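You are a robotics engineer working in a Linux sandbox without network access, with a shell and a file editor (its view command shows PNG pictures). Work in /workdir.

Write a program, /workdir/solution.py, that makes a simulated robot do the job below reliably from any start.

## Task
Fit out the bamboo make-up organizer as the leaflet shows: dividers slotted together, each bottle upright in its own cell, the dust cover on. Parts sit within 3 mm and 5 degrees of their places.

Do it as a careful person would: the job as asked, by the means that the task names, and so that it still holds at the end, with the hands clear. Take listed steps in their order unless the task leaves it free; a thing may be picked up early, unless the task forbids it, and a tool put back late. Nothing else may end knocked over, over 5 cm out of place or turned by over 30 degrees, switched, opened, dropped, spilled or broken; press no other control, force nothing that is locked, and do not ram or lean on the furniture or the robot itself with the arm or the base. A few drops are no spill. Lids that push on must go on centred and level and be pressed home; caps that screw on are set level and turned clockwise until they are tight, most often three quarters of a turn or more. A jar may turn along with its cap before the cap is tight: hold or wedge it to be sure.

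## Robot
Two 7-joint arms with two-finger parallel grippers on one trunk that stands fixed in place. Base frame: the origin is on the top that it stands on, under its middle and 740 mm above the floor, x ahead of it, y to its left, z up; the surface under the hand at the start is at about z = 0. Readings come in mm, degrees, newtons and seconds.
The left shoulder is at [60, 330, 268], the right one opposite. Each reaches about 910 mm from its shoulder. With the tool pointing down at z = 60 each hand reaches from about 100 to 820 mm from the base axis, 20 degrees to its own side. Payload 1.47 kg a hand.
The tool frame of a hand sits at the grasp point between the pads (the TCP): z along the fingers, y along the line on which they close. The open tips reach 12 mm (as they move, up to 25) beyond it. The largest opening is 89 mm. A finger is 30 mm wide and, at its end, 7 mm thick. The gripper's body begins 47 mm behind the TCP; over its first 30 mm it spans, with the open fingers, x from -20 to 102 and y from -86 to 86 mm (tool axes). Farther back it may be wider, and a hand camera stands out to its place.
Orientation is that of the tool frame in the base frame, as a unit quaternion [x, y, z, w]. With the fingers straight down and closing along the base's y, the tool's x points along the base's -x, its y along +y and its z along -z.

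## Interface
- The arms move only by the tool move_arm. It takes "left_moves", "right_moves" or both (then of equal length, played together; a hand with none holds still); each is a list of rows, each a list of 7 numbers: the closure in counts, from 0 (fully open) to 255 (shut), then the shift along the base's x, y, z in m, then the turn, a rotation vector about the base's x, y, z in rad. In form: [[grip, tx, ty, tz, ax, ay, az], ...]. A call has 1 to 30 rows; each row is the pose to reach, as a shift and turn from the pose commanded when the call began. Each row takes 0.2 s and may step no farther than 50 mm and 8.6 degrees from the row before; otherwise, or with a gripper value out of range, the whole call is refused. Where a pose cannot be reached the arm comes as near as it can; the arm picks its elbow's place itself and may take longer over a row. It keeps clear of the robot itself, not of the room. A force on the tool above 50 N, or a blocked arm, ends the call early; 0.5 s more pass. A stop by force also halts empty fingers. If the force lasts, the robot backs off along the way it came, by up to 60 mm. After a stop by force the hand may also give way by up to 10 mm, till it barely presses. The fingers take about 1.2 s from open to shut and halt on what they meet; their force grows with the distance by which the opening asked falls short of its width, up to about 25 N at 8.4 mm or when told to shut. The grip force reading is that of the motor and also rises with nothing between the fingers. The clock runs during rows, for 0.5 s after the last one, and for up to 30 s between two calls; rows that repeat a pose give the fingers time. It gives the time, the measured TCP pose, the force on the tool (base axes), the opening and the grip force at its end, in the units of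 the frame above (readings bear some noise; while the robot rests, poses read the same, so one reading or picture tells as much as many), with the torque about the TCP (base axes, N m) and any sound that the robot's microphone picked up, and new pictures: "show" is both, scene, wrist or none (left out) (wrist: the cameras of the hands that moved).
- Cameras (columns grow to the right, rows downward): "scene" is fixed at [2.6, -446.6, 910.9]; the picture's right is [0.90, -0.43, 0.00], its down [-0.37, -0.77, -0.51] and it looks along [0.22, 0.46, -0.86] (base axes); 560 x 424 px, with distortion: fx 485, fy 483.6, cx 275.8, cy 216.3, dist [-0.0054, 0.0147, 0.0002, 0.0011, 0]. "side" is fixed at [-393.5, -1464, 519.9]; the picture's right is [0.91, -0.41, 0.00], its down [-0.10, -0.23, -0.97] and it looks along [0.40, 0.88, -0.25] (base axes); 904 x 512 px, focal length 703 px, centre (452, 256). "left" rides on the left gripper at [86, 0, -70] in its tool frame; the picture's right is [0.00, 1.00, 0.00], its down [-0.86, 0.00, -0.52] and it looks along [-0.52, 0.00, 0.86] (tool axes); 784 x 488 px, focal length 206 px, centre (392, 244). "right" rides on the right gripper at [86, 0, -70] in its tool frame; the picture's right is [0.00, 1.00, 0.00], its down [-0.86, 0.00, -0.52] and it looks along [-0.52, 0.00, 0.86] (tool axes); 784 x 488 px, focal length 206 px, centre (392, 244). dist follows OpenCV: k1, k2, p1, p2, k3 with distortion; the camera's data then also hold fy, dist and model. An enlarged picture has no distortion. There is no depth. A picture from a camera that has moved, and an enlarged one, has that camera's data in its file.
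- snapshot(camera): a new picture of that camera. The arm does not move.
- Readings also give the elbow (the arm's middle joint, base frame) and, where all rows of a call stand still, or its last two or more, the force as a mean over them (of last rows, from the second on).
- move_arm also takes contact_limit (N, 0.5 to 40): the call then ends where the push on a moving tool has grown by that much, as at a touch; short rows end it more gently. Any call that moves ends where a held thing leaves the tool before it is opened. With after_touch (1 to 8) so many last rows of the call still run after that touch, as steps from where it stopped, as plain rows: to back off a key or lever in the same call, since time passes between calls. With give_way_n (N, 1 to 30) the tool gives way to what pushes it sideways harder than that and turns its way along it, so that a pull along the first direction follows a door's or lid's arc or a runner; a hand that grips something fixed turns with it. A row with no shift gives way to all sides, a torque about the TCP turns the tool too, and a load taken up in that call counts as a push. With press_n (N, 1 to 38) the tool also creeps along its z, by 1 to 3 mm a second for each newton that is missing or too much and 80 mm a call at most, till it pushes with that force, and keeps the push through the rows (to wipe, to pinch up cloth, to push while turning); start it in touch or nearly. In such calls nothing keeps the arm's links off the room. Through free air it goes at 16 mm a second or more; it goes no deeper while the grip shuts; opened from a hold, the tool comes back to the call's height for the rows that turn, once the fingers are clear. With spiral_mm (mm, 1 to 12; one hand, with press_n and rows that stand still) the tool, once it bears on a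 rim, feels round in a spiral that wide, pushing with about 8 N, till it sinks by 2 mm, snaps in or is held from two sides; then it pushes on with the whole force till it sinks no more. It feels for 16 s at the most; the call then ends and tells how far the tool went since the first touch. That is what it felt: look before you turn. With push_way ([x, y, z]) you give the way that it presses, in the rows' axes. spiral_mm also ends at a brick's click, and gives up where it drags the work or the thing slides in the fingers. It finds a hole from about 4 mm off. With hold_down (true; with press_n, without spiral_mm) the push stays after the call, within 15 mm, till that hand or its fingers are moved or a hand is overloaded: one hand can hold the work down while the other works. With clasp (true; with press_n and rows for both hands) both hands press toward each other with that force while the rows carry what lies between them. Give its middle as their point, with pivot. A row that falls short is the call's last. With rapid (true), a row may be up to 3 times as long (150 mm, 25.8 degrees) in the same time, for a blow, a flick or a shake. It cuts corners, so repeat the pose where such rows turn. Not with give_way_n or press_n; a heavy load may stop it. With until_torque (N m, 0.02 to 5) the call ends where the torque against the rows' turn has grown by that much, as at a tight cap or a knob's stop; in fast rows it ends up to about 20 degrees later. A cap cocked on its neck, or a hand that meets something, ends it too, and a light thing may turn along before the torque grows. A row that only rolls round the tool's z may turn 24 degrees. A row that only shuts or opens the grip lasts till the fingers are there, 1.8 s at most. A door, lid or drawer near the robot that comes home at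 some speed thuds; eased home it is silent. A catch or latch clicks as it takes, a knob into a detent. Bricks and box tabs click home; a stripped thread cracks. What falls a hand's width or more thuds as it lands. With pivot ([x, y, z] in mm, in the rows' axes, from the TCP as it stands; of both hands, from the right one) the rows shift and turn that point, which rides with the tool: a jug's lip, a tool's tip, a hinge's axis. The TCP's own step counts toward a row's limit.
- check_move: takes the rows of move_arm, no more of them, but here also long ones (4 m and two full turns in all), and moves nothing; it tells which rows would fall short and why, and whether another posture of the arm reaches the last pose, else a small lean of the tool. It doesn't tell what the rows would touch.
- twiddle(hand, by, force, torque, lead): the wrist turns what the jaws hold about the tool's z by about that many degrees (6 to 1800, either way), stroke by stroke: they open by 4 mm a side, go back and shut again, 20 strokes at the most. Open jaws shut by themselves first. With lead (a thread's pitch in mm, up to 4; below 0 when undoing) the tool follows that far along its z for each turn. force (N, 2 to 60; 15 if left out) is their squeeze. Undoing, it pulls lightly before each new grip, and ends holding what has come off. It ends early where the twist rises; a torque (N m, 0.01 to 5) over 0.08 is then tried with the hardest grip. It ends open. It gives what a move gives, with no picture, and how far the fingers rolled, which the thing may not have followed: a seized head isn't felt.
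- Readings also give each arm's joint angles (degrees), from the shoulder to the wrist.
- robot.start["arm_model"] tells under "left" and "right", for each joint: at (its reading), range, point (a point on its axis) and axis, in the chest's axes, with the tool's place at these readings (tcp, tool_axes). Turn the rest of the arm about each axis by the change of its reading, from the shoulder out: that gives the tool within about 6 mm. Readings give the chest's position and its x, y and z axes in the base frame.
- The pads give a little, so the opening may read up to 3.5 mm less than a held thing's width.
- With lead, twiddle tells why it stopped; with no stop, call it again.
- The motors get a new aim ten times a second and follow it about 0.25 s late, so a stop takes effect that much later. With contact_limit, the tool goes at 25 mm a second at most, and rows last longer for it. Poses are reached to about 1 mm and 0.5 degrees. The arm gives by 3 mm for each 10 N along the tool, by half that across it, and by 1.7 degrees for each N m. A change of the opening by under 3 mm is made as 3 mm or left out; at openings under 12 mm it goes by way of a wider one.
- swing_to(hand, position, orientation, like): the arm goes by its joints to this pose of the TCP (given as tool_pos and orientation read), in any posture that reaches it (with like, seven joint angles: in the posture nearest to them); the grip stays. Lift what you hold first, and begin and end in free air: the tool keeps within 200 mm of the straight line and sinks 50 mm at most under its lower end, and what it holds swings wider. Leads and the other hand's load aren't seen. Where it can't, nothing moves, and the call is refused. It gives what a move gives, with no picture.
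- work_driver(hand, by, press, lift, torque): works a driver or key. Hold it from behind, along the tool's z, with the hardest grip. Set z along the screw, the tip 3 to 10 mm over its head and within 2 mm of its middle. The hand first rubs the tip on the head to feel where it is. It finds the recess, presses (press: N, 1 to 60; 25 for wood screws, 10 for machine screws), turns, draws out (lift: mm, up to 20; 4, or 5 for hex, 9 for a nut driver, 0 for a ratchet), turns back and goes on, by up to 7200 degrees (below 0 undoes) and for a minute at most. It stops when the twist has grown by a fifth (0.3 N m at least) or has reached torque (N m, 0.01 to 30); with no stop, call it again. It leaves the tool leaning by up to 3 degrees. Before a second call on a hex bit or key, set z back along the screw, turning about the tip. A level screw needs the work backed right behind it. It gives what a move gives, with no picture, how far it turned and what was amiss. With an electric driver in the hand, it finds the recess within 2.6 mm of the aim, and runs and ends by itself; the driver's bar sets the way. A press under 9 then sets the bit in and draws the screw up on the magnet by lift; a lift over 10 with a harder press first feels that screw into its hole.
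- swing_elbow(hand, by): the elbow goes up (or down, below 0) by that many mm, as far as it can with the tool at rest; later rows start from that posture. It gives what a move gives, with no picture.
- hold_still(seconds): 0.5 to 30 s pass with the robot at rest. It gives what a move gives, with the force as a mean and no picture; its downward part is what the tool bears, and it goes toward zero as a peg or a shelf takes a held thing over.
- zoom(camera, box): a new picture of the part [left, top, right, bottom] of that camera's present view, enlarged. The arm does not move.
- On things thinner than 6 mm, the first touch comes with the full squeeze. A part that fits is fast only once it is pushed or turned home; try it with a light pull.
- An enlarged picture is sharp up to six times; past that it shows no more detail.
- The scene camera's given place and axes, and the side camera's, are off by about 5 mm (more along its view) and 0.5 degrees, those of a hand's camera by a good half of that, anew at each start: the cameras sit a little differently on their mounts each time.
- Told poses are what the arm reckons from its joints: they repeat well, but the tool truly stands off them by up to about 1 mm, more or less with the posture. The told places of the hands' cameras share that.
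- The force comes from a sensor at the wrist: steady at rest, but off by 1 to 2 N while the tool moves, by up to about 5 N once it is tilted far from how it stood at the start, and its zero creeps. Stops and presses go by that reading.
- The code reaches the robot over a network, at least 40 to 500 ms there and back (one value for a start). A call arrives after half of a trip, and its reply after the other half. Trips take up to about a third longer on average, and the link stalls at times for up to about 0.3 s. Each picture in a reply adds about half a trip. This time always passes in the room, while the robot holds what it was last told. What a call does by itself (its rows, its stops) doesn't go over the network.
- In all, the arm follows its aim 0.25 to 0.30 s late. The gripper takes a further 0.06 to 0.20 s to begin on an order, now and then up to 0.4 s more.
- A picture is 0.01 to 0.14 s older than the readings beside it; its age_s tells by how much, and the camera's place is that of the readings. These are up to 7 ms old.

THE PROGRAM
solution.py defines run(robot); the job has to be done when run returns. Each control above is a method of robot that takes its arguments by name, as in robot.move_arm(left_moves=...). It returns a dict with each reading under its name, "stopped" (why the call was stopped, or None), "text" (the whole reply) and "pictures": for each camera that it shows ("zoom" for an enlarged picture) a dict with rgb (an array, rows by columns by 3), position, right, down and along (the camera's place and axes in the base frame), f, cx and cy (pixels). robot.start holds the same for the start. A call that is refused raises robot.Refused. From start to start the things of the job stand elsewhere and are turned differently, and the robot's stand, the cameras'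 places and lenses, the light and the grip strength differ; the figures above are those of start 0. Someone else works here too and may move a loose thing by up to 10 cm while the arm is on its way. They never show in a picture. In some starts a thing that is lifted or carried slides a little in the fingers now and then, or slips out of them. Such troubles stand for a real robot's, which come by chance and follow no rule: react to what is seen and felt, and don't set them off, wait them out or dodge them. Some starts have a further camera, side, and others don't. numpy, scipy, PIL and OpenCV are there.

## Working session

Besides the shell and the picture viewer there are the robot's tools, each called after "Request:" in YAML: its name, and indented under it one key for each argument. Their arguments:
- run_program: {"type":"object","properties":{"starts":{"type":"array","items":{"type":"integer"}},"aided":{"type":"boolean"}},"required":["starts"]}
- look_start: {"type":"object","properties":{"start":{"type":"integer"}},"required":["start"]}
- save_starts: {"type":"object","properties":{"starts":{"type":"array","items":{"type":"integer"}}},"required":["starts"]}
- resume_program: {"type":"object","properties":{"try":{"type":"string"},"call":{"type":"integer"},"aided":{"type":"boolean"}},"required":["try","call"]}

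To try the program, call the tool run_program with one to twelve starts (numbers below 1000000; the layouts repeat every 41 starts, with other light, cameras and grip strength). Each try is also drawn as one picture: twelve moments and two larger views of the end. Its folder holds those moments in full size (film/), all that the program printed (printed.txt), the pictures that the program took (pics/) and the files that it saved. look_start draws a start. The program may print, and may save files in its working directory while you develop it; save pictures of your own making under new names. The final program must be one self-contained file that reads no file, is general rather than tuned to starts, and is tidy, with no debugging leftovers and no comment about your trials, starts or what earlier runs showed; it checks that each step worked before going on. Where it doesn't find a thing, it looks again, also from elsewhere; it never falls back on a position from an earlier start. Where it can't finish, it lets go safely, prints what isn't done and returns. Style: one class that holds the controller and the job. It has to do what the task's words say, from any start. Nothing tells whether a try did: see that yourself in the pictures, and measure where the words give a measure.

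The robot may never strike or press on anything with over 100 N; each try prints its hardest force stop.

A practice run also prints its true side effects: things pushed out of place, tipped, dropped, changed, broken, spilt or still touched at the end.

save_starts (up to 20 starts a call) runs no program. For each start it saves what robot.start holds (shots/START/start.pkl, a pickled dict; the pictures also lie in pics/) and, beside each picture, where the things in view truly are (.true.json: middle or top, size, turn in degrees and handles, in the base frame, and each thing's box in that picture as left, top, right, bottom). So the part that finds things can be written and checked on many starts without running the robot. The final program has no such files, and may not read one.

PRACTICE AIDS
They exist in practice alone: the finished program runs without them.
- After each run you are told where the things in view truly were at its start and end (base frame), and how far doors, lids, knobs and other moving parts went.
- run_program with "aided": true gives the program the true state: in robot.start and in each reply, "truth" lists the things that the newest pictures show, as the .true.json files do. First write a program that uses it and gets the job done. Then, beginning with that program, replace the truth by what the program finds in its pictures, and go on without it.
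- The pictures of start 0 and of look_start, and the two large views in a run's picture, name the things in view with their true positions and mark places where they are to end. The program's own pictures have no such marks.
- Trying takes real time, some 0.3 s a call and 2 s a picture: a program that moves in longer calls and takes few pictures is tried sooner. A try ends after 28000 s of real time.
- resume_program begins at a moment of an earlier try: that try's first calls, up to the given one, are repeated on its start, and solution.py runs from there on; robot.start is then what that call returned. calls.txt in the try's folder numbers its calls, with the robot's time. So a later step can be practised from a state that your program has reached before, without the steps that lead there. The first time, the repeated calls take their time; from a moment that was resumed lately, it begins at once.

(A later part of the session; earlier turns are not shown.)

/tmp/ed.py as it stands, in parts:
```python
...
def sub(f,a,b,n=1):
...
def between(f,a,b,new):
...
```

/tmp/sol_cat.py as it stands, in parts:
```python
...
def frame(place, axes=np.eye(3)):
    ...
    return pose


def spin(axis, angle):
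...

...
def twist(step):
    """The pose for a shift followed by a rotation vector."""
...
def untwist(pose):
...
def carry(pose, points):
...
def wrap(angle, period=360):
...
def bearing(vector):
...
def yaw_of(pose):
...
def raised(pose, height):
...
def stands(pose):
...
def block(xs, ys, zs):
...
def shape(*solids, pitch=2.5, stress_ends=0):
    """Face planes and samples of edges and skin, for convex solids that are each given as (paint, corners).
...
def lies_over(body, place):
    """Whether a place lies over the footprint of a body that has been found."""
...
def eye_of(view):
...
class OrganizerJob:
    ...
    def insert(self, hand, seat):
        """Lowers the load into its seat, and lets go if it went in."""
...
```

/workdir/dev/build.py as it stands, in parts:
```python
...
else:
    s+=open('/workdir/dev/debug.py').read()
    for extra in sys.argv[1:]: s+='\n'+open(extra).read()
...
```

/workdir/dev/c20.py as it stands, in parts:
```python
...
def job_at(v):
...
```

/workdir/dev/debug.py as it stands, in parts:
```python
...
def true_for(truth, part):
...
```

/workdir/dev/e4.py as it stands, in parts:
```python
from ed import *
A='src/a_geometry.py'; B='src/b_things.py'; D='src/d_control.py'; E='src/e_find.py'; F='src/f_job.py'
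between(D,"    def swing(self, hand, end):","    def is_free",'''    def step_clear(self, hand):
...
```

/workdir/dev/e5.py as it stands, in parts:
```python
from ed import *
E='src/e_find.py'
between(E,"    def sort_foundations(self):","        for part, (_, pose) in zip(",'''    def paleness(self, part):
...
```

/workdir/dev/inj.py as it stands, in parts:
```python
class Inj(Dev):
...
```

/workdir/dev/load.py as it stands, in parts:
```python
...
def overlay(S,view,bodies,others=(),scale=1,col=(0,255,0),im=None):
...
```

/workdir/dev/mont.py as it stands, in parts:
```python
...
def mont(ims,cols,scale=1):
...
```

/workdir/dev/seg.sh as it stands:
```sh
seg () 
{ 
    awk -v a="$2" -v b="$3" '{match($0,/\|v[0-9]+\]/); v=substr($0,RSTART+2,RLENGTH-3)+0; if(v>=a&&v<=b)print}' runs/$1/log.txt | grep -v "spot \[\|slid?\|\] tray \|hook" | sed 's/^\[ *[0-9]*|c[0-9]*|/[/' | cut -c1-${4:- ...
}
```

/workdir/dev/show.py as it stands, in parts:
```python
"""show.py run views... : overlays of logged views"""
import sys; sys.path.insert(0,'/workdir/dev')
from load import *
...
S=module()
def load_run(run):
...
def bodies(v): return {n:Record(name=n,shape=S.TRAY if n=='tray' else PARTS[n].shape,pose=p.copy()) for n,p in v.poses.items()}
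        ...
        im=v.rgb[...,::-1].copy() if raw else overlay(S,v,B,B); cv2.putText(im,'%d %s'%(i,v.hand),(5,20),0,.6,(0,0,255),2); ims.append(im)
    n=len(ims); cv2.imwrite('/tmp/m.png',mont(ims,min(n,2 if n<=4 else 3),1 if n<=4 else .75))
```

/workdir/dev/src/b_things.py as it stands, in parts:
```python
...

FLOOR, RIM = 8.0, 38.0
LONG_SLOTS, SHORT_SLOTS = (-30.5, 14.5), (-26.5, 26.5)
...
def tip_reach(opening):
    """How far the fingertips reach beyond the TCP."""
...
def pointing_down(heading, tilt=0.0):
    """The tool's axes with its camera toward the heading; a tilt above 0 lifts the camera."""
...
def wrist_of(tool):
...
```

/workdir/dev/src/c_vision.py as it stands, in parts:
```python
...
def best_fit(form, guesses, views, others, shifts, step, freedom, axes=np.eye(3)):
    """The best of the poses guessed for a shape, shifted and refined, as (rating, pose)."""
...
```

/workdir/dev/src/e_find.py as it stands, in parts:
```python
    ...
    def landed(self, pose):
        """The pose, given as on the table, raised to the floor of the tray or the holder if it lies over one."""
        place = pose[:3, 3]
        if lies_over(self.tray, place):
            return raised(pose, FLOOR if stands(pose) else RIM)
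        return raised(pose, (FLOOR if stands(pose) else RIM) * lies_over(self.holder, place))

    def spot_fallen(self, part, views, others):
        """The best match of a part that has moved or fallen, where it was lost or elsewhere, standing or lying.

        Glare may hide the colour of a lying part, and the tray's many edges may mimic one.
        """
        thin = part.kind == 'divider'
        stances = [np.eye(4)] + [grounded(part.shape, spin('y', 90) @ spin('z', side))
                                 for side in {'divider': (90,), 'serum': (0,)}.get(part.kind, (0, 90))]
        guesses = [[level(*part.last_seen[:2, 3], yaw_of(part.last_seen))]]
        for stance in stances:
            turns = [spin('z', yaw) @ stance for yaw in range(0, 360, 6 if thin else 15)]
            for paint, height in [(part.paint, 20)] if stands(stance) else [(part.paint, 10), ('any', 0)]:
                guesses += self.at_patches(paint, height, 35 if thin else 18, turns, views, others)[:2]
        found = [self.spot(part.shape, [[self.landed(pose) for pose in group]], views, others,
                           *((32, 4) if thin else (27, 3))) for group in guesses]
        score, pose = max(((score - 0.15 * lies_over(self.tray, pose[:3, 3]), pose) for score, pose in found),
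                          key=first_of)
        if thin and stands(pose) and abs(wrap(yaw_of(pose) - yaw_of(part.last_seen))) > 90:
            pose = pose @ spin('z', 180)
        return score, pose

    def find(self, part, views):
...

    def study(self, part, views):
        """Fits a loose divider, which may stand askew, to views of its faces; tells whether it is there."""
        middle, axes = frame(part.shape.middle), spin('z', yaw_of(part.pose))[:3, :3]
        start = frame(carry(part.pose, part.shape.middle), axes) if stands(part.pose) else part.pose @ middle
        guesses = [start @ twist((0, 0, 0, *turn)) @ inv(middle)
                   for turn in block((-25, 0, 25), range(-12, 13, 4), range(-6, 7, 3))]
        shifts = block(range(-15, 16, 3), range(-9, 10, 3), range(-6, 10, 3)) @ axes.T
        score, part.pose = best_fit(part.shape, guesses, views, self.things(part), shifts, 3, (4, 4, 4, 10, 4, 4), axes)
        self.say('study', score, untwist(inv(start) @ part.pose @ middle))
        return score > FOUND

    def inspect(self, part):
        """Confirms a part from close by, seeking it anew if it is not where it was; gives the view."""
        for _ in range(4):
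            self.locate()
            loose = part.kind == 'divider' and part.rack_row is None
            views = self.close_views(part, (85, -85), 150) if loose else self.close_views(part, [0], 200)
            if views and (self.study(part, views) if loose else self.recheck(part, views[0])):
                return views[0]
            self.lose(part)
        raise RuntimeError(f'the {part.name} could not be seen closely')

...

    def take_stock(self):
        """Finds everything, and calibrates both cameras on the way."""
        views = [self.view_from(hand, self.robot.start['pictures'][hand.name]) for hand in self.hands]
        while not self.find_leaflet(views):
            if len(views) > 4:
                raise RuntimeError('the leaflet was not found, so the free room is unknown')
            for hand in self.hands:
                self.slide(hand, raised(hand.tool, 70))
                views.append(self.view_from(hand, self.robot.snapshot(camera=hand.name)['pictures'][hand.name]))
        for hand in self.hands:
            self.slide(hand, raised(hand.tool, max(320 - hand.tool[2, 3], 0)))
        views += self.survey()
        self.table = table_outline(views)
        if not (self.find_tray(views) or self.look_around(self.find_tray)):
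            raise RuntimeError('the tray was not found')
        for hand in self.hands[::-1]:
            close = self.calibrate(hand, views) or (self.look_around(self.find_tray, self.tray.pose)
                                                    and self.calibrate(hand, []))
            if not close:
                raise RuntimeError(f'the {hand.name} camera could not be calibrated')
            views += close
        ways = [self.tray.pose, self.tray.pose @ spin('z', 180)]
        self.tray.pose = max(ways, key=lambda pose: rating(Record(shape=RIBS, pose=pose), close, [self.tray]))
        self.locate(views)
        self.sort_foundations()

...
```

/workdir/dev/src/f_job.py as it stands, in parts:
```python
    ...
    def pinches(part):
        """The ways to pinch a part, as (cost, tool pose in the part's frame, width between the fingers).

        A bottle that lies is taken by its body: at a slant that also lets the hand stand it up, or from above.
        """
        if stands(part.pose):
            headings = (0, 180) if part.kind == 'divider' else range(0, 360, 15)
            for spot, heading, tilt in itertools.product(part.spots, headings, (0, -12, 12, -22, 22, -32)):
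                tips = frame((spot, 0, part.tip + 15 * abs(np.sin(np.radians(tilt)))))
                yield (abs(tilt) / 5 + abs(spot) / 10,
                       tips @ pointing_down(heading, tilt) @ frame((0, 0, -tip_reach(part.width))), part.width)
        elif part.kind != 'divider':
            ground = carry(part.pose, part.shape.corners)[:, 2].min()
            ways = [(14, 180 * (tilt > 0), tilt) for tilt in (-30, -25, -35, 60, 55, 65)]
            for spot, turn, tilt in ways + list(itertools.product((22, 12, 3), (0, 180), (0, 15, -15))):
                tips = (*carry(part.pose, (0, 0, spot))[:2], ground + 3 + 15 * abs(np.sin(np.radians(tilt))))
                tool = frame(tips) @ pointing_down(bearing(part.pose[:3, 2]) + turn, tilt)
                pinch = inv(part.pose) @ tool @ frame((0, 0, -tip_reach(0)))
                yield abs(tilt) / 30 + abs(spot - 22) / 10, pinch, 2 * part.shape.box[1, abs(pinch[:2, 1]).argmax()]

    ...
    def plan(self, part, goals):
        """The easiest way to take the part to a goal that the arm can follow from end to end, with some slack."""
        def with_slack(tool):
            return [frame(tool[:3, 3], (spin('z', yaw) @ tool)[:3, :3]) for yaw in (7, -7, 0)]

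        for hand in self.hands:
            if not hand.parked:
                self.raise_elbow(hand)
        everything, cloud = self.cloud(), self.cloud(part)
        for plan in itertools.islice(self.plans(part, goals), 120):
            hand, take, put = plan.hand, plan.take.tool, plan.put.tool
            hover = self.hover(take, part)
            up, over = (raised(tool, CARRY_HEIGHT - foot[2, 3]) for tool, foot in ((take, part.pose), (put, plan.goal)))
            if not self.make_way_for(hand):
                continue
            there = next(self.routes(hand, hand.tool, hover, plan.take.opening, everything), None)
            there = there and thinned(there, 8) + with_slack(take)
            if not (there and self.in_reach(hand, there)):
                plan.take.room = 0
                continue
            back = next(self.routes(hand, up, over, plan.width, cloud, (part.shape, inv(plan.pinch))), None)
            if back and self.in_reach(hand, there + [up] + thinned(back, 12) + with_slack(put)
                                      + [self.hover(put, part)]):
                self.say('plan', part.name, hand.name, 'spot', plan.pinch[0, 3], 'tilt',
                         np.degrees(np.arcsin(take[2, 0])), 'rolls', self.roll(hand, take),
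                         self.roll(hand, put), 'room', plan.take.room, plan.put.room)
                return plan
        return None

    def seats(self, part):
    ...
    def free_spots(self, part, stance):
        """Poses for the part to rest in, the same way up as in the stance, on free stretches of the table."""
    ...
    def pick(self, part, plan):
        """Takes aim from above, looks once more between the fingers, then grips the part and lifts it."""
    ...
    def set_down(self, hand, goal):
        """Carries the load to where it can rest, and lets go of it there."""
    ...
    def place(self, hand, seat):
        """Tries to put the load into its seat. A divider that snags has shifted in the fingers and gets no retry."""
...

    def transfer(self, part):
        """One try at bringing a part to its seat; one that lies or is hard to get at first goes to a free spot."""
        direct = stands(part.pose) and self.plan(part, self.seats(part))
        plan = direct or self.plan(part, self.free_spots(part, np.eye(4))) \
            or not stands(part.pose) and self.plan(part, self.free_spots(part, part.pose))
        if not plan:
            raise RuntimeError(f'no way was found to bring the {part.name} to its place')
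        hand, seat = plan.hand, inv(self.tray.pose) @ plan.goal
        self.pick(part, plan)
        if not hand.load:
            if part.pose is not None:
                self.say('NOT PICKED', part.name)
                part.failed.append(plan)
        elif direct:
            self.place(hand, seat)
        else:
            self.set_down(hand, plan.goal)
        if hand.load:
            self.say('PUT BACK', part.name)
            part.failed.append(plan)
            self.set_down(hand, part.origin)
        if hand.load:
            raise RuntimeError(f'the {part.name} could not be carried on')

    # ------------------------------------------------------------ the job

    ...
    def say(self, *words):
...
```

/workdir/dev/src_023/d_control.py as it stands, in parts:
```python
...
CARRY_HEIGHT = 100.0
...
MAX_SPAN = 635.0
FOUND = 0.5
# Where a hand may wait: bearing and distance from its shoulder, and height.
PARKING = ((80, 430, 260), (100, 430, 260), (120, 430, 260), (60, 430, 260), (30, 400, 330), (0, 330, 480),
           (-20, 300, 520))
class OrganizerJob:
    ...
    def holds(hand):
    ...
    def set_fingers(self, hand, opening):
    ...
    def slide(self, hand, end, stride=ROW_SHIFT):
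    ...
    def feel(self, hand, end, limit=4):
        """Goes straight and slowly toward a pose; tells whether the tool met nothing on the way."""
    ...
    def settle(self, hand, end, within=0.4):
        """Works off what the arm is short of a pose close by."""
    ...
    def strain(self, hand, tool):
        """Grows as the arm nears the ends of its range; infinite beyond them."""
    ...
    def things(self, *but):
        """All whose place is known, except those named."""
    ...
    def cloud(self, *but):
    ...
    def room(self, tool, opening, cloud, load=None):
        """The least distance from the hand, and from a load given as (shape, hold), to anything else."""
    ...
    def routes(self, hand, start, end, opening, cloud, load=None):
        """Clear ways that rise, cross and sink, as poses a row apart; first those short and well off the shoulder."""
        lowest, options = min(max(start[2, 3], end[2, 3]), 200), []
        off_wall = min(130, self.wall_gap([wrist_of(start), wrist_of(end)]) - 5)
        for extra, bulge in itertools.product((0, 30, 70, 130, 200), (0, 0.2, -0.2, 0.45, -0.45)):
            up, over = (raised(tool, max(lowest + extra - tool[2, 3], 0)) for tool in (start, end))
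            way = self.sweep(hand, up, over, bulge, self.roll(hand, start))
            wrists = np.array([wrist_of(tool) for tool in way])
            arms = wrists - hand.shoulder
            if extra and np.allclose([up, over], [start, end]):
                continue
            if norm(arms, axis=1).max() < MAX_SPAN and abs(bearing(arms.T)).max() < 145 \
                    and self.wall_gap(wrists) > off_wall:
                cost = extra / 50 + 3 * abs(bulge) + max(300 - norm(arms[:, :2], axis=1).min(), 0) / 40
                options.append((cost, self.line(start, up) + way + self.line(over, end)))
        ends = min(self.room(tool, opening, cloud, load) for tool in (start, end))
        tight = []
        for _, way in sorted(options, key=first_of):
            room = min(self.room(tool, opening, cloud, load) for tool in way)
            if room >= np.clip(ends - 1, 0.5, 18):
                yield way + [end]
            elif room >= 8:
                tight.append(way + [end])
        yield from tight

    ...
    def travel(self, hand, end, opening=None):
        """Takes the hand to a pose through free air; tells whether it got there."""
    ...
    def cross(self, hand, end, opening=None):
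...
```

```bash
cd /workdir; grep -n "\] [A-Z][A-Z]" runs/024_start61/log.txt | sed 's/^[0-9]*:\[ *[0-9]*|c[0-9]*|/[/' | cut -c1-190 | head -60
```

```text
[v26] SLIDE long divider 1 [ 0.71 -0.21  4.57] tilt 1 yaw 0.39
[v26] LOADOFF [ 0.7  -0.39  4.54] yaw 0.35 tilt 1 gap 4.80
[v28] SLIDE long divider 1 [0.98 0.17 3.69] tilt 0 yaw 0.46
[v28] LOADOFF [0.96 0.01 3.59] yaw 0.32 tilt 0 gap 4.80
[v28] EASE left 3.9 4.2:-0.8,-1.6,6.3 4.2:-1.2,-2.0,7.5 4.1:1.3,0.4,2.9 4.2:0.5,0.1,3.0 3.9:-1.1,-1.4,6.1
[v63] NOT PLACED False None 46.93
[v82] LOSE brown foundation [409.08 190.69  99.88] {'name': 'brown foundation bottle', 'centre': [502.0, 76.0, 26.0], 'size': [24.0, 39.0, 74.0], 'yaw': 140.0, 'tilt': 95, 'foot_top_z': [4.0
[v82] DROP left stopped in row 10 (left hand): the held thing left the tool; the commanded pose is now the measured one [ 4.34  4.48  0.1  -0.35  0.07  1.88] 0.00 [ 0.5 -0.3  0. ]
[v89] LOSE brown foundation [475.59  38.59  99.57] {'name': 'brown foundation bottle', 'centre': [491.0, 61.0, 20.0], 'size': [24.0, 39.0, 74.0], 'yaw': 144.0, 'tilt': 90, 'foot_top_z': [0.0
[v89] DROP left stopped in row 5 (left hand): the held thing left the tool; the commanded pose is now the measured one [-0.65 -0.3   0.99 -0.    0.    0.  ] 0.00 [ 0.2 -0.2  0. ]
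[v94] EASE left -3.8 
[v94] NO PARKING left
[v94] NO PARKING left
[v94] NO PARKING left
[v94] NO PARKING left
[v94] NO PARKING left
[v94] LOSE brown foundation [ 179.95 -119.53   -3.83] {'name': 'brown foundation bottle', 'centre': [182.0, -119.0, 37.0], 'size': [24.0, 39.0, 74.0], 'yaw': 0.0, 'tilt': 0, 'foot_top_z': [0
[v94] NO PARKING left
[v94] NO PARKING left
[v94] NO PARKING left
[v94] NO PARKING left
[v94] NO PARKING left
[v94] NO PARKING left
[v94] NO PARKING left
[v94] NO PARKING left
[v94] NO PARKING left
[v94] NO PARKING left
[v94] NO PARKING left
[v94] NO PARKING left
[v94] NO PARKING left
[v94] NO PARKING left
[v94] NO PARKING left
[v94] NO PARKING left
[v94] NO PARKING left
[v94] NO PARKING left
[v94] NO PARKING left
[v94] NO PARKING left
[v94] NO PARKING left
[v94] NO PARKING left
[v94] NO PARKING left
[v94] NO PARKING left
[v94] NO PARKING left
[v94] NO PARKING left
[v94] NO PARKING left
[v94] NO PARKING left
[v94] NO PARKING left
[v94] NO PARKING left
[v94] NO PARKING left
[v94] NO PARKING left
[v94] NO PARKING left
[v94] NO PARKING left
[v94] NO PARKING left
[v94] NO PARKING left
[v94] NO PARKING left
[v94] NO PARKING left
[v94] NO PARKING left
```

```bash
cd /workdir; source dev/seg.sh; seg 024_start61 60 66 200 | head -24; echo ...; seg 024_start61 80 94 215 | awk '!s[$0]++' | head -52
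```

```text
[v60] load 0.68 [ 0.58  0.17  0.05  0.02 -0.66  0.06]
[v60]   true load [-0.3  -0.07 -0.05] yaw 0.23 tilt 0 gap 18.80
[v62] load 0.64 [0.06 0.19 0.03 0.06 0.33 0.24]
[v62]   true load [-0.06 -0.63 -1.47] yaw 0.10 tilt 1 gap 18.80
[v63] NOT PLACED False None 46.93
[v66] load 0.64 [ 0.02 -0.08  0.03  0.03 -0.14 -0.13]
[v66]   true load [ 0.43  0.18 -1.  ] yaw 0.13 tilt 0 gap 18.80
...
[v80] recheck brown foundation 0.72 [-0.37 -0.54  1.06]
[v81] recheck brown foundation 0.64 [ 0.3   1.18 -0.5 ]
[v81] grip 18.80 [ 162.  -41. -126.  105.  -40.   55.   -3.]
[v82] load 0.54 [-0.41 -0.3   0.02 -0.23 -0.04  0.52]
[v82]   true load [ 0.94  0.58 -0.02] yaw -1.35 tilt 0 gap 18.80
[v82] LOSE brown foundation [409.08 190.69  99.88] {'name': 'brown foundation bottle', 'centre': [502.0, 76.0, 26.0], 'size': [24.0, 39.0, 74.0], 'yaw': 140.0, 'tilt': 95, 'foot_top_z': [4.0, 49.0]}
[v82] DROP left stopped in row 10 (left hand): the held thing left the tool; the commanded pose is now the measured one [ 4.34  4.48  0.1  -0.35  0.07  1.88] 0.00 [ 0.5 -0.3  0. ]
[v83] find brown foundation 0.46 [474.86  46.71  19.5   39.3  102.94 102.94]
[v84] find brown foundation 0.49 [480.18  43.04  19.5   31.46 109.05 109.05]
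[v85] find brown foundation 0.61 [478.24  43.97  19.5   36.79 104.98 104.98]
[v86] recheck brown foundation 0.55 [-0.8 -0.   0. ]
[v86] plan brown foundation left spot 0.00 tilt -35.00 rolls 69.22 -27.04 room 6.00 4.71
[v87] recheck brown foundation 0.64 [-0.29 -0.   -0.  ]
[v88] recheck brown foundation 0.76 [-0.75  0.    0.  ]
[v88] grip 23.90 [ 61.  47. -52. 106.  69.  81.  30.]
[v89] load 0.45 [-1.76 -0.15  1.08 -0.36 -0.99 -0.53]
[v89] LOSE brown foundation [475.59  38.59  99.57] {'name': 'brown foundation bottle', 'centre': [491.0, 61.0, 20.0], 'size': [24.0, 39.0, 74.0], 'yaw': 144.0, 'tilt': 90, 'foot_top_z': [0.0, 39.0]}
[v89] DROP left stopped in row 5 (left hand): the held thing left the tool; the commanded pose is now the measured one [-0.65 -0.3   0.99 -0.    0.    0.  ] 0.00 [ 0.2 -0.2  0. ]
[v90] find brown foundation 0.50 [472.88  27.8   19.5   29.79 110.25 110.25]
[v91] recheck brown foundation 0.57 [ 5.86 -0.   -0.  ]
[v91] plan brown foundation left spot 0.00 tilt -35.00 rolls 65.57 -27.04 room 2.71 4.71
[v92] recheck brown foundation 0.54 [ 2.8 -0.   0. ]
[v93] recheck brown foundation 0.61 [ 2.37  0.   -0.  ]
[v93] grip 23.90 [ 61.  46. -50. 105.  66.  81.  29.]
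[v94] load 0.40 [-1.18  0.14  0.74 -0.15 -0.6  -0.17]
[v94] EASE left -3.8 
[v94] NO PARKING left
[v94] LOSE brown foundation [ 179.95 -119.53   -3.83] {'name': 'brown foundation bottle', 'centre': [182.0, -119.0, 37.0], 'size': [24.0, 39.0, 74.0], 'yaw': 0.0, 'tilt': 0, 'foot_top_z': [0.0, 74.0]}
[v94] find brown foundation 0.00 [ 152.95 -128.53    0.      0.      0.     -0.16]
[v94] end worst 404.7 mm 84 deg; bad: 8
```

View /workdir/runs/024_start61/film.png

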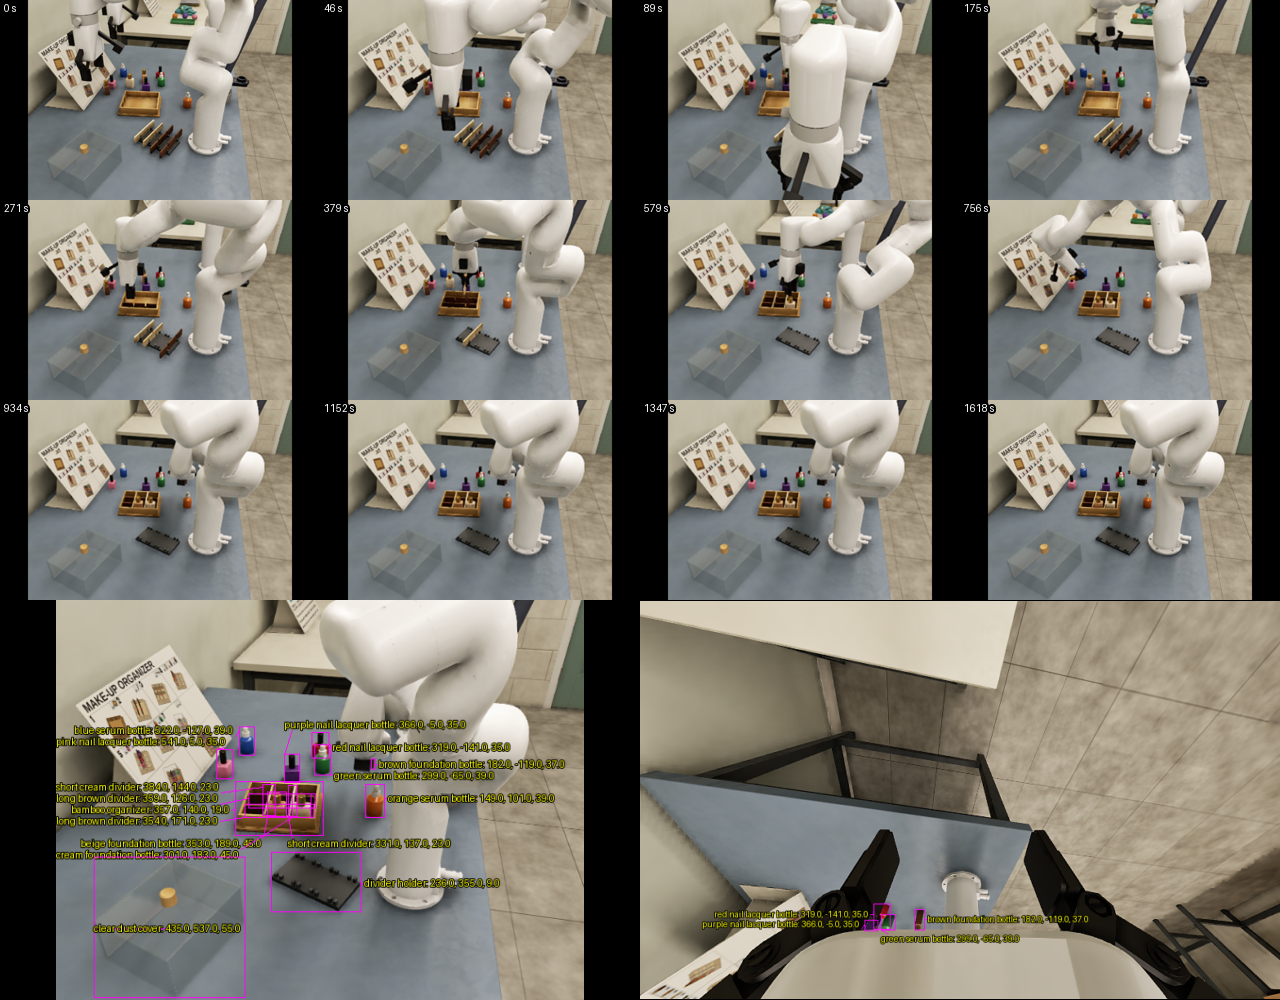

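```bash
cd /workdir; source dev/seg.sh; grep "v94\]" runs/024_start61/log.txt | grep -v "NO PARK" | cut -c1-200 | head -8; grep "move_arm" runs/024_start61/calls.txt | tail -2 | cut -c1-200; grep "v6[1-5]\] tray" runs/024_start61/log.txt; echo; seg 024_start53 56 75 200 | head -44; echo; seg 024_start66 18 21 200; seg 024_start66 104 107 160
```

```text
[ 754|c472|v94] load 0.40 [-1.18  0.14  0.74 -0.15 -0.6  -0.17]
[ 792|c494|v94] EASE left -3.8 
[ 892|c586|v94] LOSE brown foundation [ 179.95 -119.53   -3.83] {'name': 'brown foundation bottle', 'centre': [182.0, -119.0, 37.0], 'size': [24.0, 39.0, 74.0], 'yaw': 0.0, 'tilt': 0, 'foot_top_z': [0
[1601|c1270|v94] spot [0.]
[1601|c1270|v94] find brown foundation 0.00 [ 152.95 -128.53    0.      0.      0.     -0.16]
[1618|c1286|v94] end worst 404.7 mm 84 deg; bad: 8
495 793.8 s move_arm
496 798.4 s move_arm
[ 539|c339|v61] tray 0.80 1.00 [-0.17 -0.65  0.07]
[ 545|c343|v63] tray 0.75 0.64 [-0.08 -0.69 -0.39]
[ 549|c346|v64] tray 0.79 1.00 [-0.37  0.04 -0.02]
[ 551|c349|v65] tray 0.79 1.00 [0.12 0.29 0.02]

[v57] load 0.53 [ 0.19  0.05  0.27  0.01 -0.28  0.02]
[v57]   true load [ 0.4   0.45 -0.01] yaw -0.43 tilt 0 gap 4.70
[v59] load 0.53 [ 0.24  0.18  0.36  0.02 -0.36  0.06]
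[v59] SLIDE short divider 2 [1.23 0.65 3.31] tilt 3 yaw -0.01
[v59]   true load [1.19 0.5  3.13] yaw 0.08 tilt 3 gap 4.70
[v59] EASE left 15.2 26.2:-1.6,-0.1,1.0 24.2:-1.5,0.2,0.2 16.2:-0.3,-1.2,3.9 16.1:-0.2,-1.1,3.4 16.1:2.3,0.4,2.0 16.1:0.6,-0.9,5.1 15.9:0.6,-0.6,4.5 15.8:-0.9,2.3,2.5 15.4:-0.2,0.3,5.0
[v59] NOT PLACED True None 23.40
[v59] PUT BACK short divider 2
[v59] SHORT left stopped in row 17 (left hand): the force on the tool changed by as much as was asked; the commanded pose now lies on the row's line, as far along as the tool got [ 0.17 -0.08 -0.84  0
[v61] study 0.75 [  3.54  -3.32  -4.05 -33.44 -12.69   4.74]
[v61] plan short divider 2 left spot -8.00 tilt 10.58 rolls -96.18 60.71 room 9.87 4.87
[v62] recheck short divider 2 0.58 [-0.05  1.8   2.15]
[v63] recheck short divider 2 0.50 [ 0.03  1.21 -2.26]
[v63] grip 8.30 [-114.   50.   90.  155.  -35.   73.  -56.]
[v63] not gripped None
[v63] NOT PICKED short divider 2
[v65] study 0.73 [ -0.26  -9.13  -1.78 -33.12 -10.63   1.14]
[v65] plan short divider 2 left spot -8.00 tilt -9.71 rolls 87.16 -119.29 room 8.62 4.87
[v66] recheck short divider 2 0.60 [ 0.24  0.07 -1.12]
[v67] recheck short divider 2 0.42 [ 0.02 -0.87 -2.37]
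[v67] LOSE short divider 2 [219.38 315.68  19.6 ] {'name': 'short cream divider', 'centre': [229.0, 320.0, 23.0], 'size': [129.0, 5.0, 30.0], 'yaw': -78.0, 'tilt': 7, 'foot_top_z': [8.0, 38.0]}
[v67] not gripped None
[v68] find short divider 2 0.67 [230.09 320.64   8.    -0.     0.   -77.74]
[v70] study 0.68 [ -5.86 -11.37  -4.6  -28.68  -9.14   2.36]
[v70] plan short divider 2 left spot 41.00 tilt -8.18 rolls 97.24 -126.36 room 4.52 8.78
[v71] recheck short divider 2 0.71 [0.   0.69 0.02]
[v71] SHORT left stopped in row 20 (left hand): the force on the tool changed by as much as was asked; the commanded pose now lies on the row's line, as far along as the tool got [ 0.35 -0.26 -4.27 -0
[v71] not gripped stopped in row 20 (left hand): the force on the tool changed by as much as was asked; the commanded pose now lies on the row's line, as far along as the tool got
[v71] NOT PICKED short divider 2
[v73] study 0.70 [ 6.35 10.19  5.53  0.13  0.05 -4.62]
[v73] plan short divider 2 right spot 46.20 tilt 12.06 rolls 31.09 137.73 room 17.50 5.59
[v74] recheck short divider 2 0.82 [ 0.   -0.05 -0.21]
[v75] recheck short divider 2 0.79 [ 0.   -0.22 -0.04]
[v75] grip 4.70 [ 41.  44.  37.  98. -30.  38. -12.]

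[v18] recheck cream foundation 0.68 [-0.11  0.04 -0.58]
[v18] tone 78.1768 29.395727 64.886475
[v19] recheck beige foundation 0.75 [ 0.08 -0.22  0.76]
[v19] tone 64.35347 48.664913 58.581543
[v20] recheck brown foundation 0.69 [ 0.19  0.55 -1.38]
[v20] tone 53.901886 86.31172 23.812866
[v20] stock {'tray': (281, 20, -89), 'long divider 1': (69, 147, -92), 'long divider 2': (29, 149, -92), 'short divider 1': (149, 145, -92), 'short divider 2': (109, 146, -92), 'cream foundation': (25
[v20]   check: left (row 9: the arm would meet the robot's body; short by 5.0 mm and 0.0 degrees; another posture of the
[v20] plan long divider 1 right spot -0.00 tilt -0.00 rolls -0.57 -59.13 room 13.00 12.50
[v20]   check: right (row 28: the arm would meet the other arm; short by 22.0 mm and 2.0 degrees; another posture of the
[v20] NOT PICKED long divider 1
[v21] recheck long divider 1 0.72 [-0.07 -0.1  -0.14]
[v21] plan long divider 1 left spot 0.00 tilt 0.00 rolls -4.76 52.58 room 11.71 12.50
[v104] seated 0.75 [-0.84  0.98  0.38  0.12  0.86 -1.  ]
[v104] plan purple lacquer right spot 5.02 tilt -12.00 rolls 9.06 20.79 room 50.00 11.25
[v105] recheck purple lacquer 0.74 [ 0.78  0.16 -4.5 ]
[v106] recheck purple lacquer 0.76 [-1.25 -0.    4.98]
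[v106] not gripped None
[v106] NOT PICKED purple lacquer
[v107] recheck purple lacquer 0.75 [ 1.05 -0.14 -2.93]
[v107]   check: left (row 8: the arm would meet the other arm; short by 66.0 mm and 6.0 degrees; another posture of the a
[v107] plan purple lacquer right spot -0.00 tilt -0.00 rolls 54.79 68.34 room 17.26 7.27
```

```bash
cd /workdir; cat > /tmp/t.py <<'EOF'
import sys; sys.path.insert(0,'/workdir/dev')
from show import *
V=load_run('024_start53')
for i in (60,61,64,65,69,70,72,73):
    print(i,V[i].hand,S.eye_of(V[i])[:3,3].round(),[(t['centre'],t['yaw'],t['tilt'],t['foot_top_z']) for t in V[i].truth if 'short' in t['name'] and t['centre'][1]>200])
ims=[]
for i,j in((60,62),(61,62),(69,71),(70,71)):
    v=V[i]; B=list(bodies(V[j]).values()); im=overlay(S,v,B,B); cv2.putText(im,str(i),(5,20),0,.6,(0,0,255),2); ims.append(im)
cv2.imwrite('/tmp/m.png',mont(ims,2,1))
EOF
python3 /tmp/t.py
```

```text
60 left [370. 337. 223.] [([235.0, 321.0, 23.0], -82.0, 0, [8.0, 38.0])]
61 left [365. 278. 224.] [([235.0, 321.0, 23.0], -82.0, 0, [8.0, 38.0])]
64 left [370. 334. 223.] [([231.0, 320.0, 23.0], -78.0, 0, [8.0, 38.0])]
65 left [366. 279. 224.] [([231.0, 320.0, 23.0], -78.0, 0, [8.0, 38.0])]
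69 left [370. 341. 224.] [([230.0, 320.0, 23.0], -78.0, 0, [8.0, 38.0])]
70 left [356. 236. 224.] [([230.0, 320.0, 23.0], -78.0, 0, [8.0, 38.0])]
72 left [371. 343. 223.] [([230.0, 321.0, 23.0], -78.0, 0, [8.0, 38.0])]
73 left [360. 253. 224.] [([230.0, 321.0, 23.0], -78.0, 0, [8.0, 38.0])]
```

View /tmp/m.png

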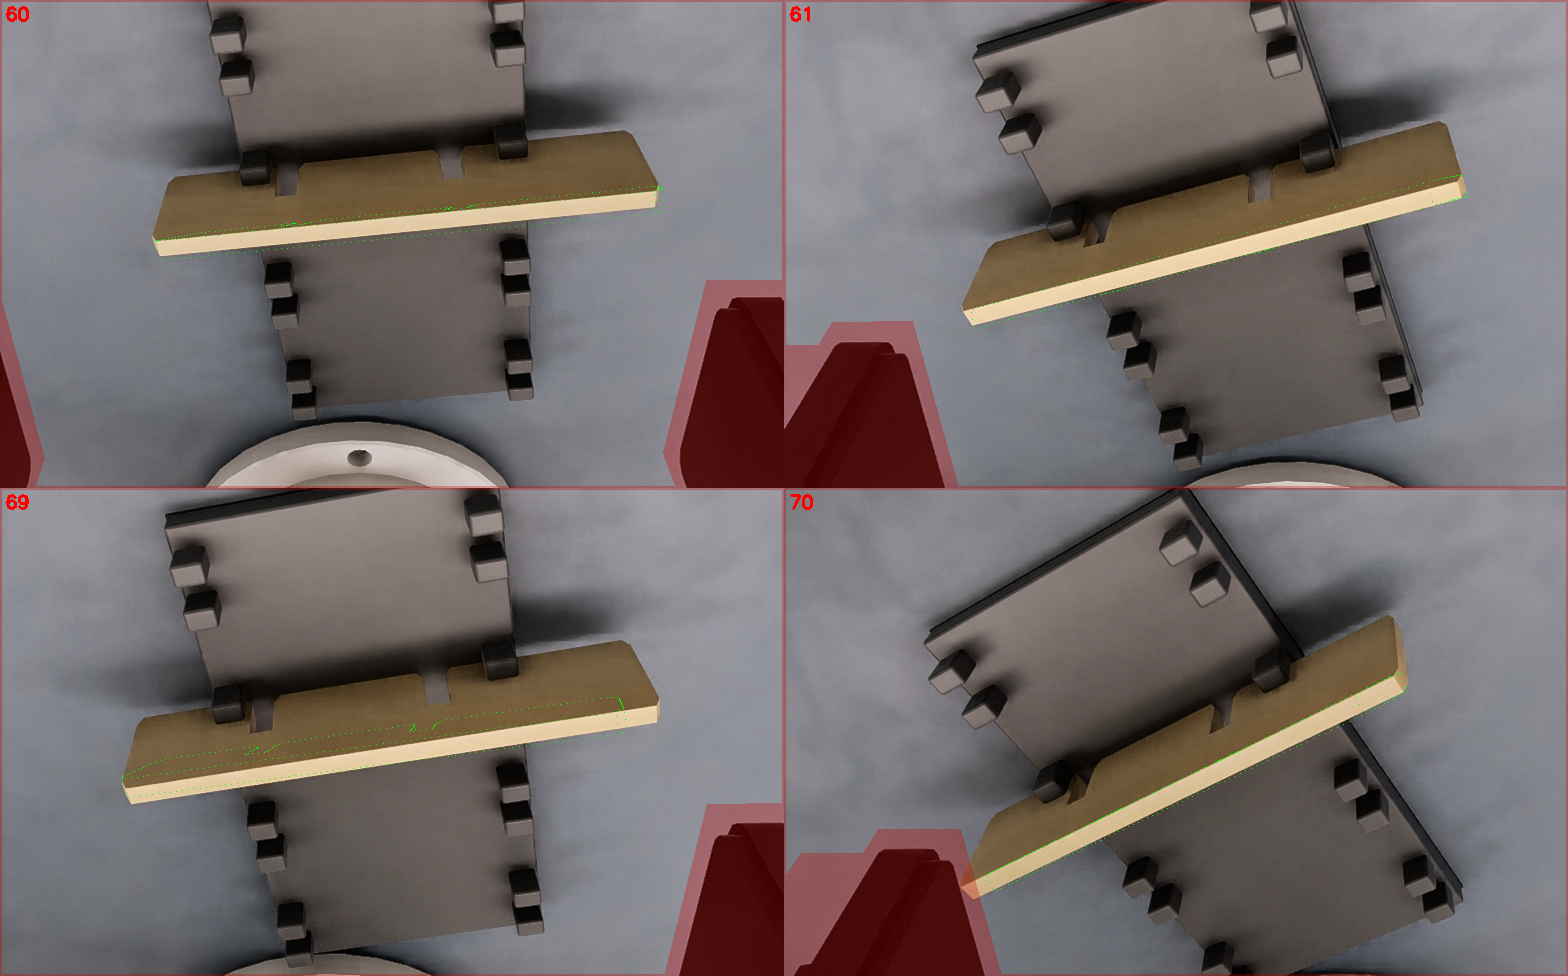

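```bash
cd /workdir/dev; cat > /tmp/e.py <<'EOF'
import sys; sys.path.insert(0,'/workdir/dev')
from ed import *
D,E,F,C,B='src/d_control.py','src/e_find.py','src/f_job.py','src/c_vision.py','src/b_things.py'
sub(B,"FLOOR, RIM = 8.0, 38.0","FLOOR, RIM, RACK_POSTS = 8.0, 38.0, 18.0")
sub(E,"(FLOOR if stands(pose) else RIM) * lies_over(self.holder, place)","(FLOOR if stands(pose) else RACK_POSTS) * lies_over(self.holder, place)")
sub(E,'''        """The pose, given as on the table, raised to the floor of the tray or the holder if it lies over one."""''',
'''        """The pose, given as on the table, raised onto the tray or the holder if it lies over one."""''')
sub(E,'''        score, pose = max(((score - 0.15 * lies_over(self.tray, pose[:3, 3]), pose) for score, pose in found),
                          key=first_of)
        if thin and stands(pose) and abs(wrap(yaw_of(pose) - yaw_of(part.last_seen))) > 90:
            pose = pose @ spin('z', 180)
        return score, pose
''','''        return max(((score - 0.15 * lies_over(self.tray, pose[:3, 3]), pose) for score, pose in found), key=first_of)
''')
between(E,'    def study(','    def inspect(','''    def study(self, part, views):
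        """Fits a loose divider to views of its faces, as it may be askew or reversed; tells whether it is there."""
        upright, others = stands(part.pose), self.things(part)
        middle, axes = frame(part.shape.middle), spin('z', yaw_of(part.pose))[:3, :3]
        start = frame(carry(part.pose, part.shape.middle), axes) if upright else part.pose @ middle
        turns = block([0] if upright else (-25, 0, 25), range(-12, 13, 4), range(-6, 7, 3))
        flips = [np.eye(4)] + [spin(axis, 180) for axis in ('z' if upright else 'xyz')]
        shifts = block(range(-15, 16, 3), range(-9, 10, 3), range(-9, 10, 3)) @ axes.T
        freedom = (4, 4, 4, 1 if upright else 8, 4, 4)
        _, pose = best_fit(part.shape, [start @ twist((0, 0, 0, *turn)) @ inv(middle) for turn in turns], views,
                           others, shifts, 3, freedom, axes)
        found = [best_fit(part.shape, [pose @ middle @ flip @ inv(middle)], views, others, shifts / 3, 1, freedom, axes)
                 for flip in flips]
        score, part.pose = max(found, key=first_of)
        self.say('study', np.array([f[0] for f in found]), untwist(inv(start) @ part.pose @ middle))
        return score > FOUND

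''')
sub(D,'''            arms = wrists - hand.shoulder
            if extra and np.allclose([up, over], [start, end]):
                continue
            if norm(arms, axis=1).max() < MAX_SPAN and abs(bearing(arms.T)).max() < 145 \\
''','''            arms = wrists - hand.shoulder
            if extra and np.allclose([up, over], [start, end]):
                continue
            if norm(arms, axis=1).max() < longest and abs(bearing(arms.T)).max() < 145 \\
''')
sub(D,'''        off_wall = min(130,''','''        longest = max(MAX_SPAN, *(norm(wrist_of(tool) - hand.shoulder) + 20 for tool in (start, end)))
        off_wall = min(130,''')
sub(D,"FOUND = 0.5\n","FOUND = 0.5\nMEETING_PLACE = (330.0, 0.0, 200.0)\n")
sub(F,'''        A bottle that lies is taken by its body: at a slant that also lets the hand stand it up, or from above.
''','''        A divider that lies is taken by its edges. A bottle that lies is taken by its body: at a slant that also
        lets the hand stand it up, or from above.
''')
sub(F,'''        elif part.kind != 'divider':
''','''        elif part.kind == 'divider':
            face_up = frame(part.shape.middle) @ spin('x', -90 * np.sign(part.pose[2, 1]))
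            for spot, heading in itertools.product((-45, 45), (0, 180)):
                yield 0, face_up @ frame((spot, 0, tip_reach(30) - 1.3)) @ pointing_down(heading), 30
        else:
''')
sub(F,'''            up, over = (raised(tool, CARRY_HEIGHT - foot[2, 3]) for tool, foot in ((take, part.pose), (put, plan.goal)))
''','''            up, over = raised(take, CARRY_HEIGHT - part.pose[2, 3]), raised(put, max(CARRY_HEIGHT - plan.goal[2, 3], 0))
''')
between(F,'    def transfer(','    # ------------------------------------------------------------ the job','''    def hand_over(self, giver, plan):
        """Passes a divider that is held by its edges to the other hand, which takes its faces and stands it up."""
        part, taker = giver.load, next(hand for hand in self.hands if hand is not giver)
        if not self.travel(giver, plan.goal @ inv(giver.hold)):
            return
        grasp = frame((-plan.pinch[0, 3] / 3, 0, part.tip + tip_reach(part.width)))
        pinch = min((grasp @ pointing_down(heading) for heading in (0, 180)),
                    key=lambda pinch: self.strain(taker, part.pose @ pinch))
        take, drawn_back = part.pose @ pinch, frame((0, 0, -60))
        if not self.cross(taker, take @ drawn_back, 25):
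            return
        if self.feel(taker, take) and self.settle(taker, take, 0.6):
            self.set_fingers(taker, 0)
            taker.width, taker.hold = part.width, inv(pinch)
            self.say('HANDOVER', taker.gap, giver.gap, taker.force, giver.force)
            if self.holds(taker):
                taker.load, giver.load = part, None
        empty = giver if taker.load else taker
        self.set_fingers(empty, 44)
        self.slide(empty, empty.tool @ drawn_back)
        for goal in sorted(self.free_spots(part, np.eye(4)), key=lambda goal: self.strain(taker, goal @ pinch))[:8]:
            if taker.load and self.room(goal @ pinch, 20, self.cloud(part)) > 8:
                self.set_down(taker, goal)

    def interim_plan(self, part):
        """A way to stand a part up on a free spot or to hand it over, or else to lay it where there is more room."""
        if part.kind == 'divider' and not stands(part.pose):
            goals = [frame(MEETING_PLACE) @ spin('x', lean) @ spin('z', yaw) for lean in (45, -45) for yaw in (0, 180)]
        else:
            goals = self.free_spots(part, np.eye(4))
        return self.plan(part, goals) or not stands(part.pose) and self.plan(part, self.free_spots(part, part.pose))

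    def transfer(self, part):
        """One try at bringing a part to its seat; one that lies or is hard to get at first goes to a free spot."""
        direct = stands(part.pose) and self.plan(part, self.seats(part))
        plan = direct or self.interim_plan(part)
        if not plan:
            raise RuntimeError(f'no way was found to bring the {part.name} to its place')
        hand, seat = plan.hand, inv(self.tray.pose) @ plan.goal
        self.pick(part, plan)
        if not hand.load:
            if part.pose is not None:
                self.say('NOT PICKED', part.name)
                part.failed.append(plan)
        elif direct:
            self.place(hand, seat)
        elif plan.goal[2, 3] > CARRY_HEIGHT:
            self.hand_over(hand, plan)
        else:
            self.set_down(hand, plan.goal)
        if hand.load:
            self.say('PUT BACK', part.name)
            part.failed.append(plan)
            self.set_down(hand, part.origin)
        if any(hand.load for hand in self.hands):
            raise RuntimeError(f'the {part.name} could not be carried on')

''')
EOF
python3 /tmp/e.py; cd ..; cat > /tmp/t.py <<'EOF'
import sys; sys.path.insert(0,'/workdir/dev')
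from c20 import *
V=load_run('024_start53')
for i in (60,64,69,72):
    J=job_at(V[i]); p=J.parts[3]; J.say=lambda *w: print(*w); J.study(p,V[i:i+2])
    print('  ',S.carry(p.pose,p.shape.middle),S.yaw_of(p.pose),[(t['centre'],t['yaw'],t['tilt']) for t in V[i].truth if 'short' in t['name'] and t['centre'][1]>200])
EOF
python3 /tmp/t.py; python3 dev/c20.py divider
```

```text
study [0.73 0.64] [  4.12  -0.   -14.02  -0.05   0.03   0.35]
   [235.07 321.65  23.73] -82.2036463794894 [([235.0, 321.0, 23.0], -82.0, 0)]
study [0.74 0.65] [ 0.95 -4.87 -9.7  -0.2  -0.02 -3.56]
   [230.76 320.63  24.01] -78.06761625953887 [([231.0, 320.0, 23.0], -78.0, 0)]
study [0.74 0.65] [-0.15 -0.08  0.28 -0.07  0.29 -0.23]
   [229.97 320.78  23.28] -77.97660127816496 [([230.0, 320.0, 23.0], -78.0, 0)]
study [0.76 0.65] [ 6.34 10.18  5.47  0.3  -0.07 -4.61]
   [230.06 321.05  23.87] -77.79332290664279 [([230.0, 321.0, 23.0], -78.0, 0)]
start0 45 short divider 1 0.72 [12. -2.  8.] dyaw 0 tilt 108 True  3.4s
start46 107 short divider 2 0.64 [ 0.  0. -0.] dyaw -180 tilt 0 True  3.2s
start52 24 long divider 1 0.57 [-7. -1. -6.] dyaw 0 tilt 28 True  3.8s
start60 71 short divider 1 0.53 [-0. -6. -5.] dyaw -2 tilt 10 True GOOD 3.8s
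start60 93 short divider 2 0.69 [ 1. 16. -0.] dyaw 0 tilt 90 False  3.3s
19 23
```

```bash
cd /workdir/dev; cat > /tmp/e.py <<'EOF'
import sys; sys.path.insert(0,'/workdir/dev')
from ed import *
D,E,F,C,B='src/d_control.py','src/e_find.py','src/f_job.py','src/c_vision.py','src/b_things.py'
between(E,'    def study(','    def inspect(','''    def study(self, part, views):
        """Fits a loose divider to views of its faces; tells whether it is there.

        It may stand or lie, askew or not, which its long edges show; its notches then show which way round it is.
        """
        def best(guesses, shifts, step, freedom):
            return best_fit(part.shape, guesses, views, self.things(part), shifts, step, freedom, start[:3, :3])

        middle = frame(part.shape.middle)
        start = frame(carry(part.pose, part.shape.middle)) @ spin('z', yaw_of(part.pose))
        guesses = [start @ spin('ZYX', turn) @ inv(middle)
                   for turn in block(range(-6, 7, 3), range(-12, 13, 4), (0, 65, 90, 115))]
        _, pose = best(guesses, block([0], range(-21, 22, 3), range(-15, 16, 3)) @ start[:3, :3].T, 3, (0, 4, 4, 3, 4, 4))
        flips = [np.eye(4)] + [spin(axis, 180) for axis in ('z' if stands(pose) else 'xyz')]
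        shifts = block(range(-24, 25), (-1, 0, 1), (-1, 0, 1)) @ pose[:3, :3].T
        found = [best([pose @ middle @ flip @ inv(middle)], shifts, 1, (2, 2, 2, 3, 2, 2)) for flip in flips]
        score, part.pose = max(found, key=first_of)
        self.say('study', np.array([f[0] for f in found]), untwist(inv(start) @ part.pose @ middle))
        return score > FOUND

''')
sub(E,"block([0], range(-21, 22, 3), range(-15, 16, 3)) @ start[:3, :3].T, 3, (0, 4, 4, 3, 4, 4))","shifts, 3, (0, 4, 4, 3, 4, 4))")
sub(E,"        _, pose = best(guesses, shifts, 3,","        shifts = block([0], range(-21, 22, 3), range(-15, 16, 3)) @ start[:3, :3].T\n        _, pose = best(guesses, shifts, 3,")
sub('debug.py',"""    def take_stock(self):""","""    def study(self, part, views):
        ok = super().study(part, views)
        t = true_for(self.truth, part)
        if t:
            self.say('  true study', (np.array(t['centre']) - carry(part.pose, part.shape.middle)) @ spin('z', yaw_of(part.pose))[:3, :3], 'yaw', wrap(t['yaw'] - yaw_of(part.pose), part.period), 'tilt', t['tilt'], np.degrees(np.arccos(part.pose[2, 2].clip(-1, 1))))
        return ok

    def take_stock(self):""")
EOF
python3 /tmp/e.py; cd ..; time python3 /tmp/t.py
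cat > dev/inj2.py <<'EOF'
# dividers only; each is let go once, at the top of the lift or part of the way to the tray
WANT = lambda part: part.kind == 'divider'
class Inj2(Inj):
    def lift(self, hand):
        part = hand.load
        if part.name not in self.dropped and part.name.endswith('1'):
            Dev0.lift(self, hand)
            goal = self.free_spots(part, np.eye(4))[0]
            way = goal[:3, 3] - part.pose[:3, 3]
            way[2] = 0
            self.travel(hand, frame(way) @ hand.tool)
        return super().lift(hand)

    def install(self, part):
        if part.kind == 'divider':
            super().install(part)

    def sort_foundations(self):
        pass
Dev0 = Inj.__mro__[1]
Dev = Inj2
EOF
python3 dev/build.py dev/inj.py dev/inj2.py
```

```text
study [0.73 0.63] [  4.11  -0.01 -14.07   0.02  -0.01   0.37]
   [235.06 321.66  23.68] -82.18691498082981 [([235.0, 321.0, 23.0], -82.0, 0)]
study [0.74 0.65] [ 0.95 -4.87 -9.69 -0.2  -0.04 -3.56]
   [230.77 320.63  24.01] -78.06147002415621 [([231.0, 320.0, 23.0], -78.0, 0)]
study [0.74 0.65] [-0.15 -0.08  0.28 -0.07  0.29 -0.23]
   [229.97 320.78  23.28] -77.97632210256795 [([230.0, 320.0, 23.0], -78.0, 0)]
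study [0.54 0.53] [  1.29  -2.17 -15.57   3.57   5.05  -6.45]
   [216.78 322.32   2.83] -79.49476530536025 [([230.0, 321.0, 23.0], -78.0, 0)]
1880 lines
real	0m11.870s
user	0m11.998s
sys	0m0.205s
```

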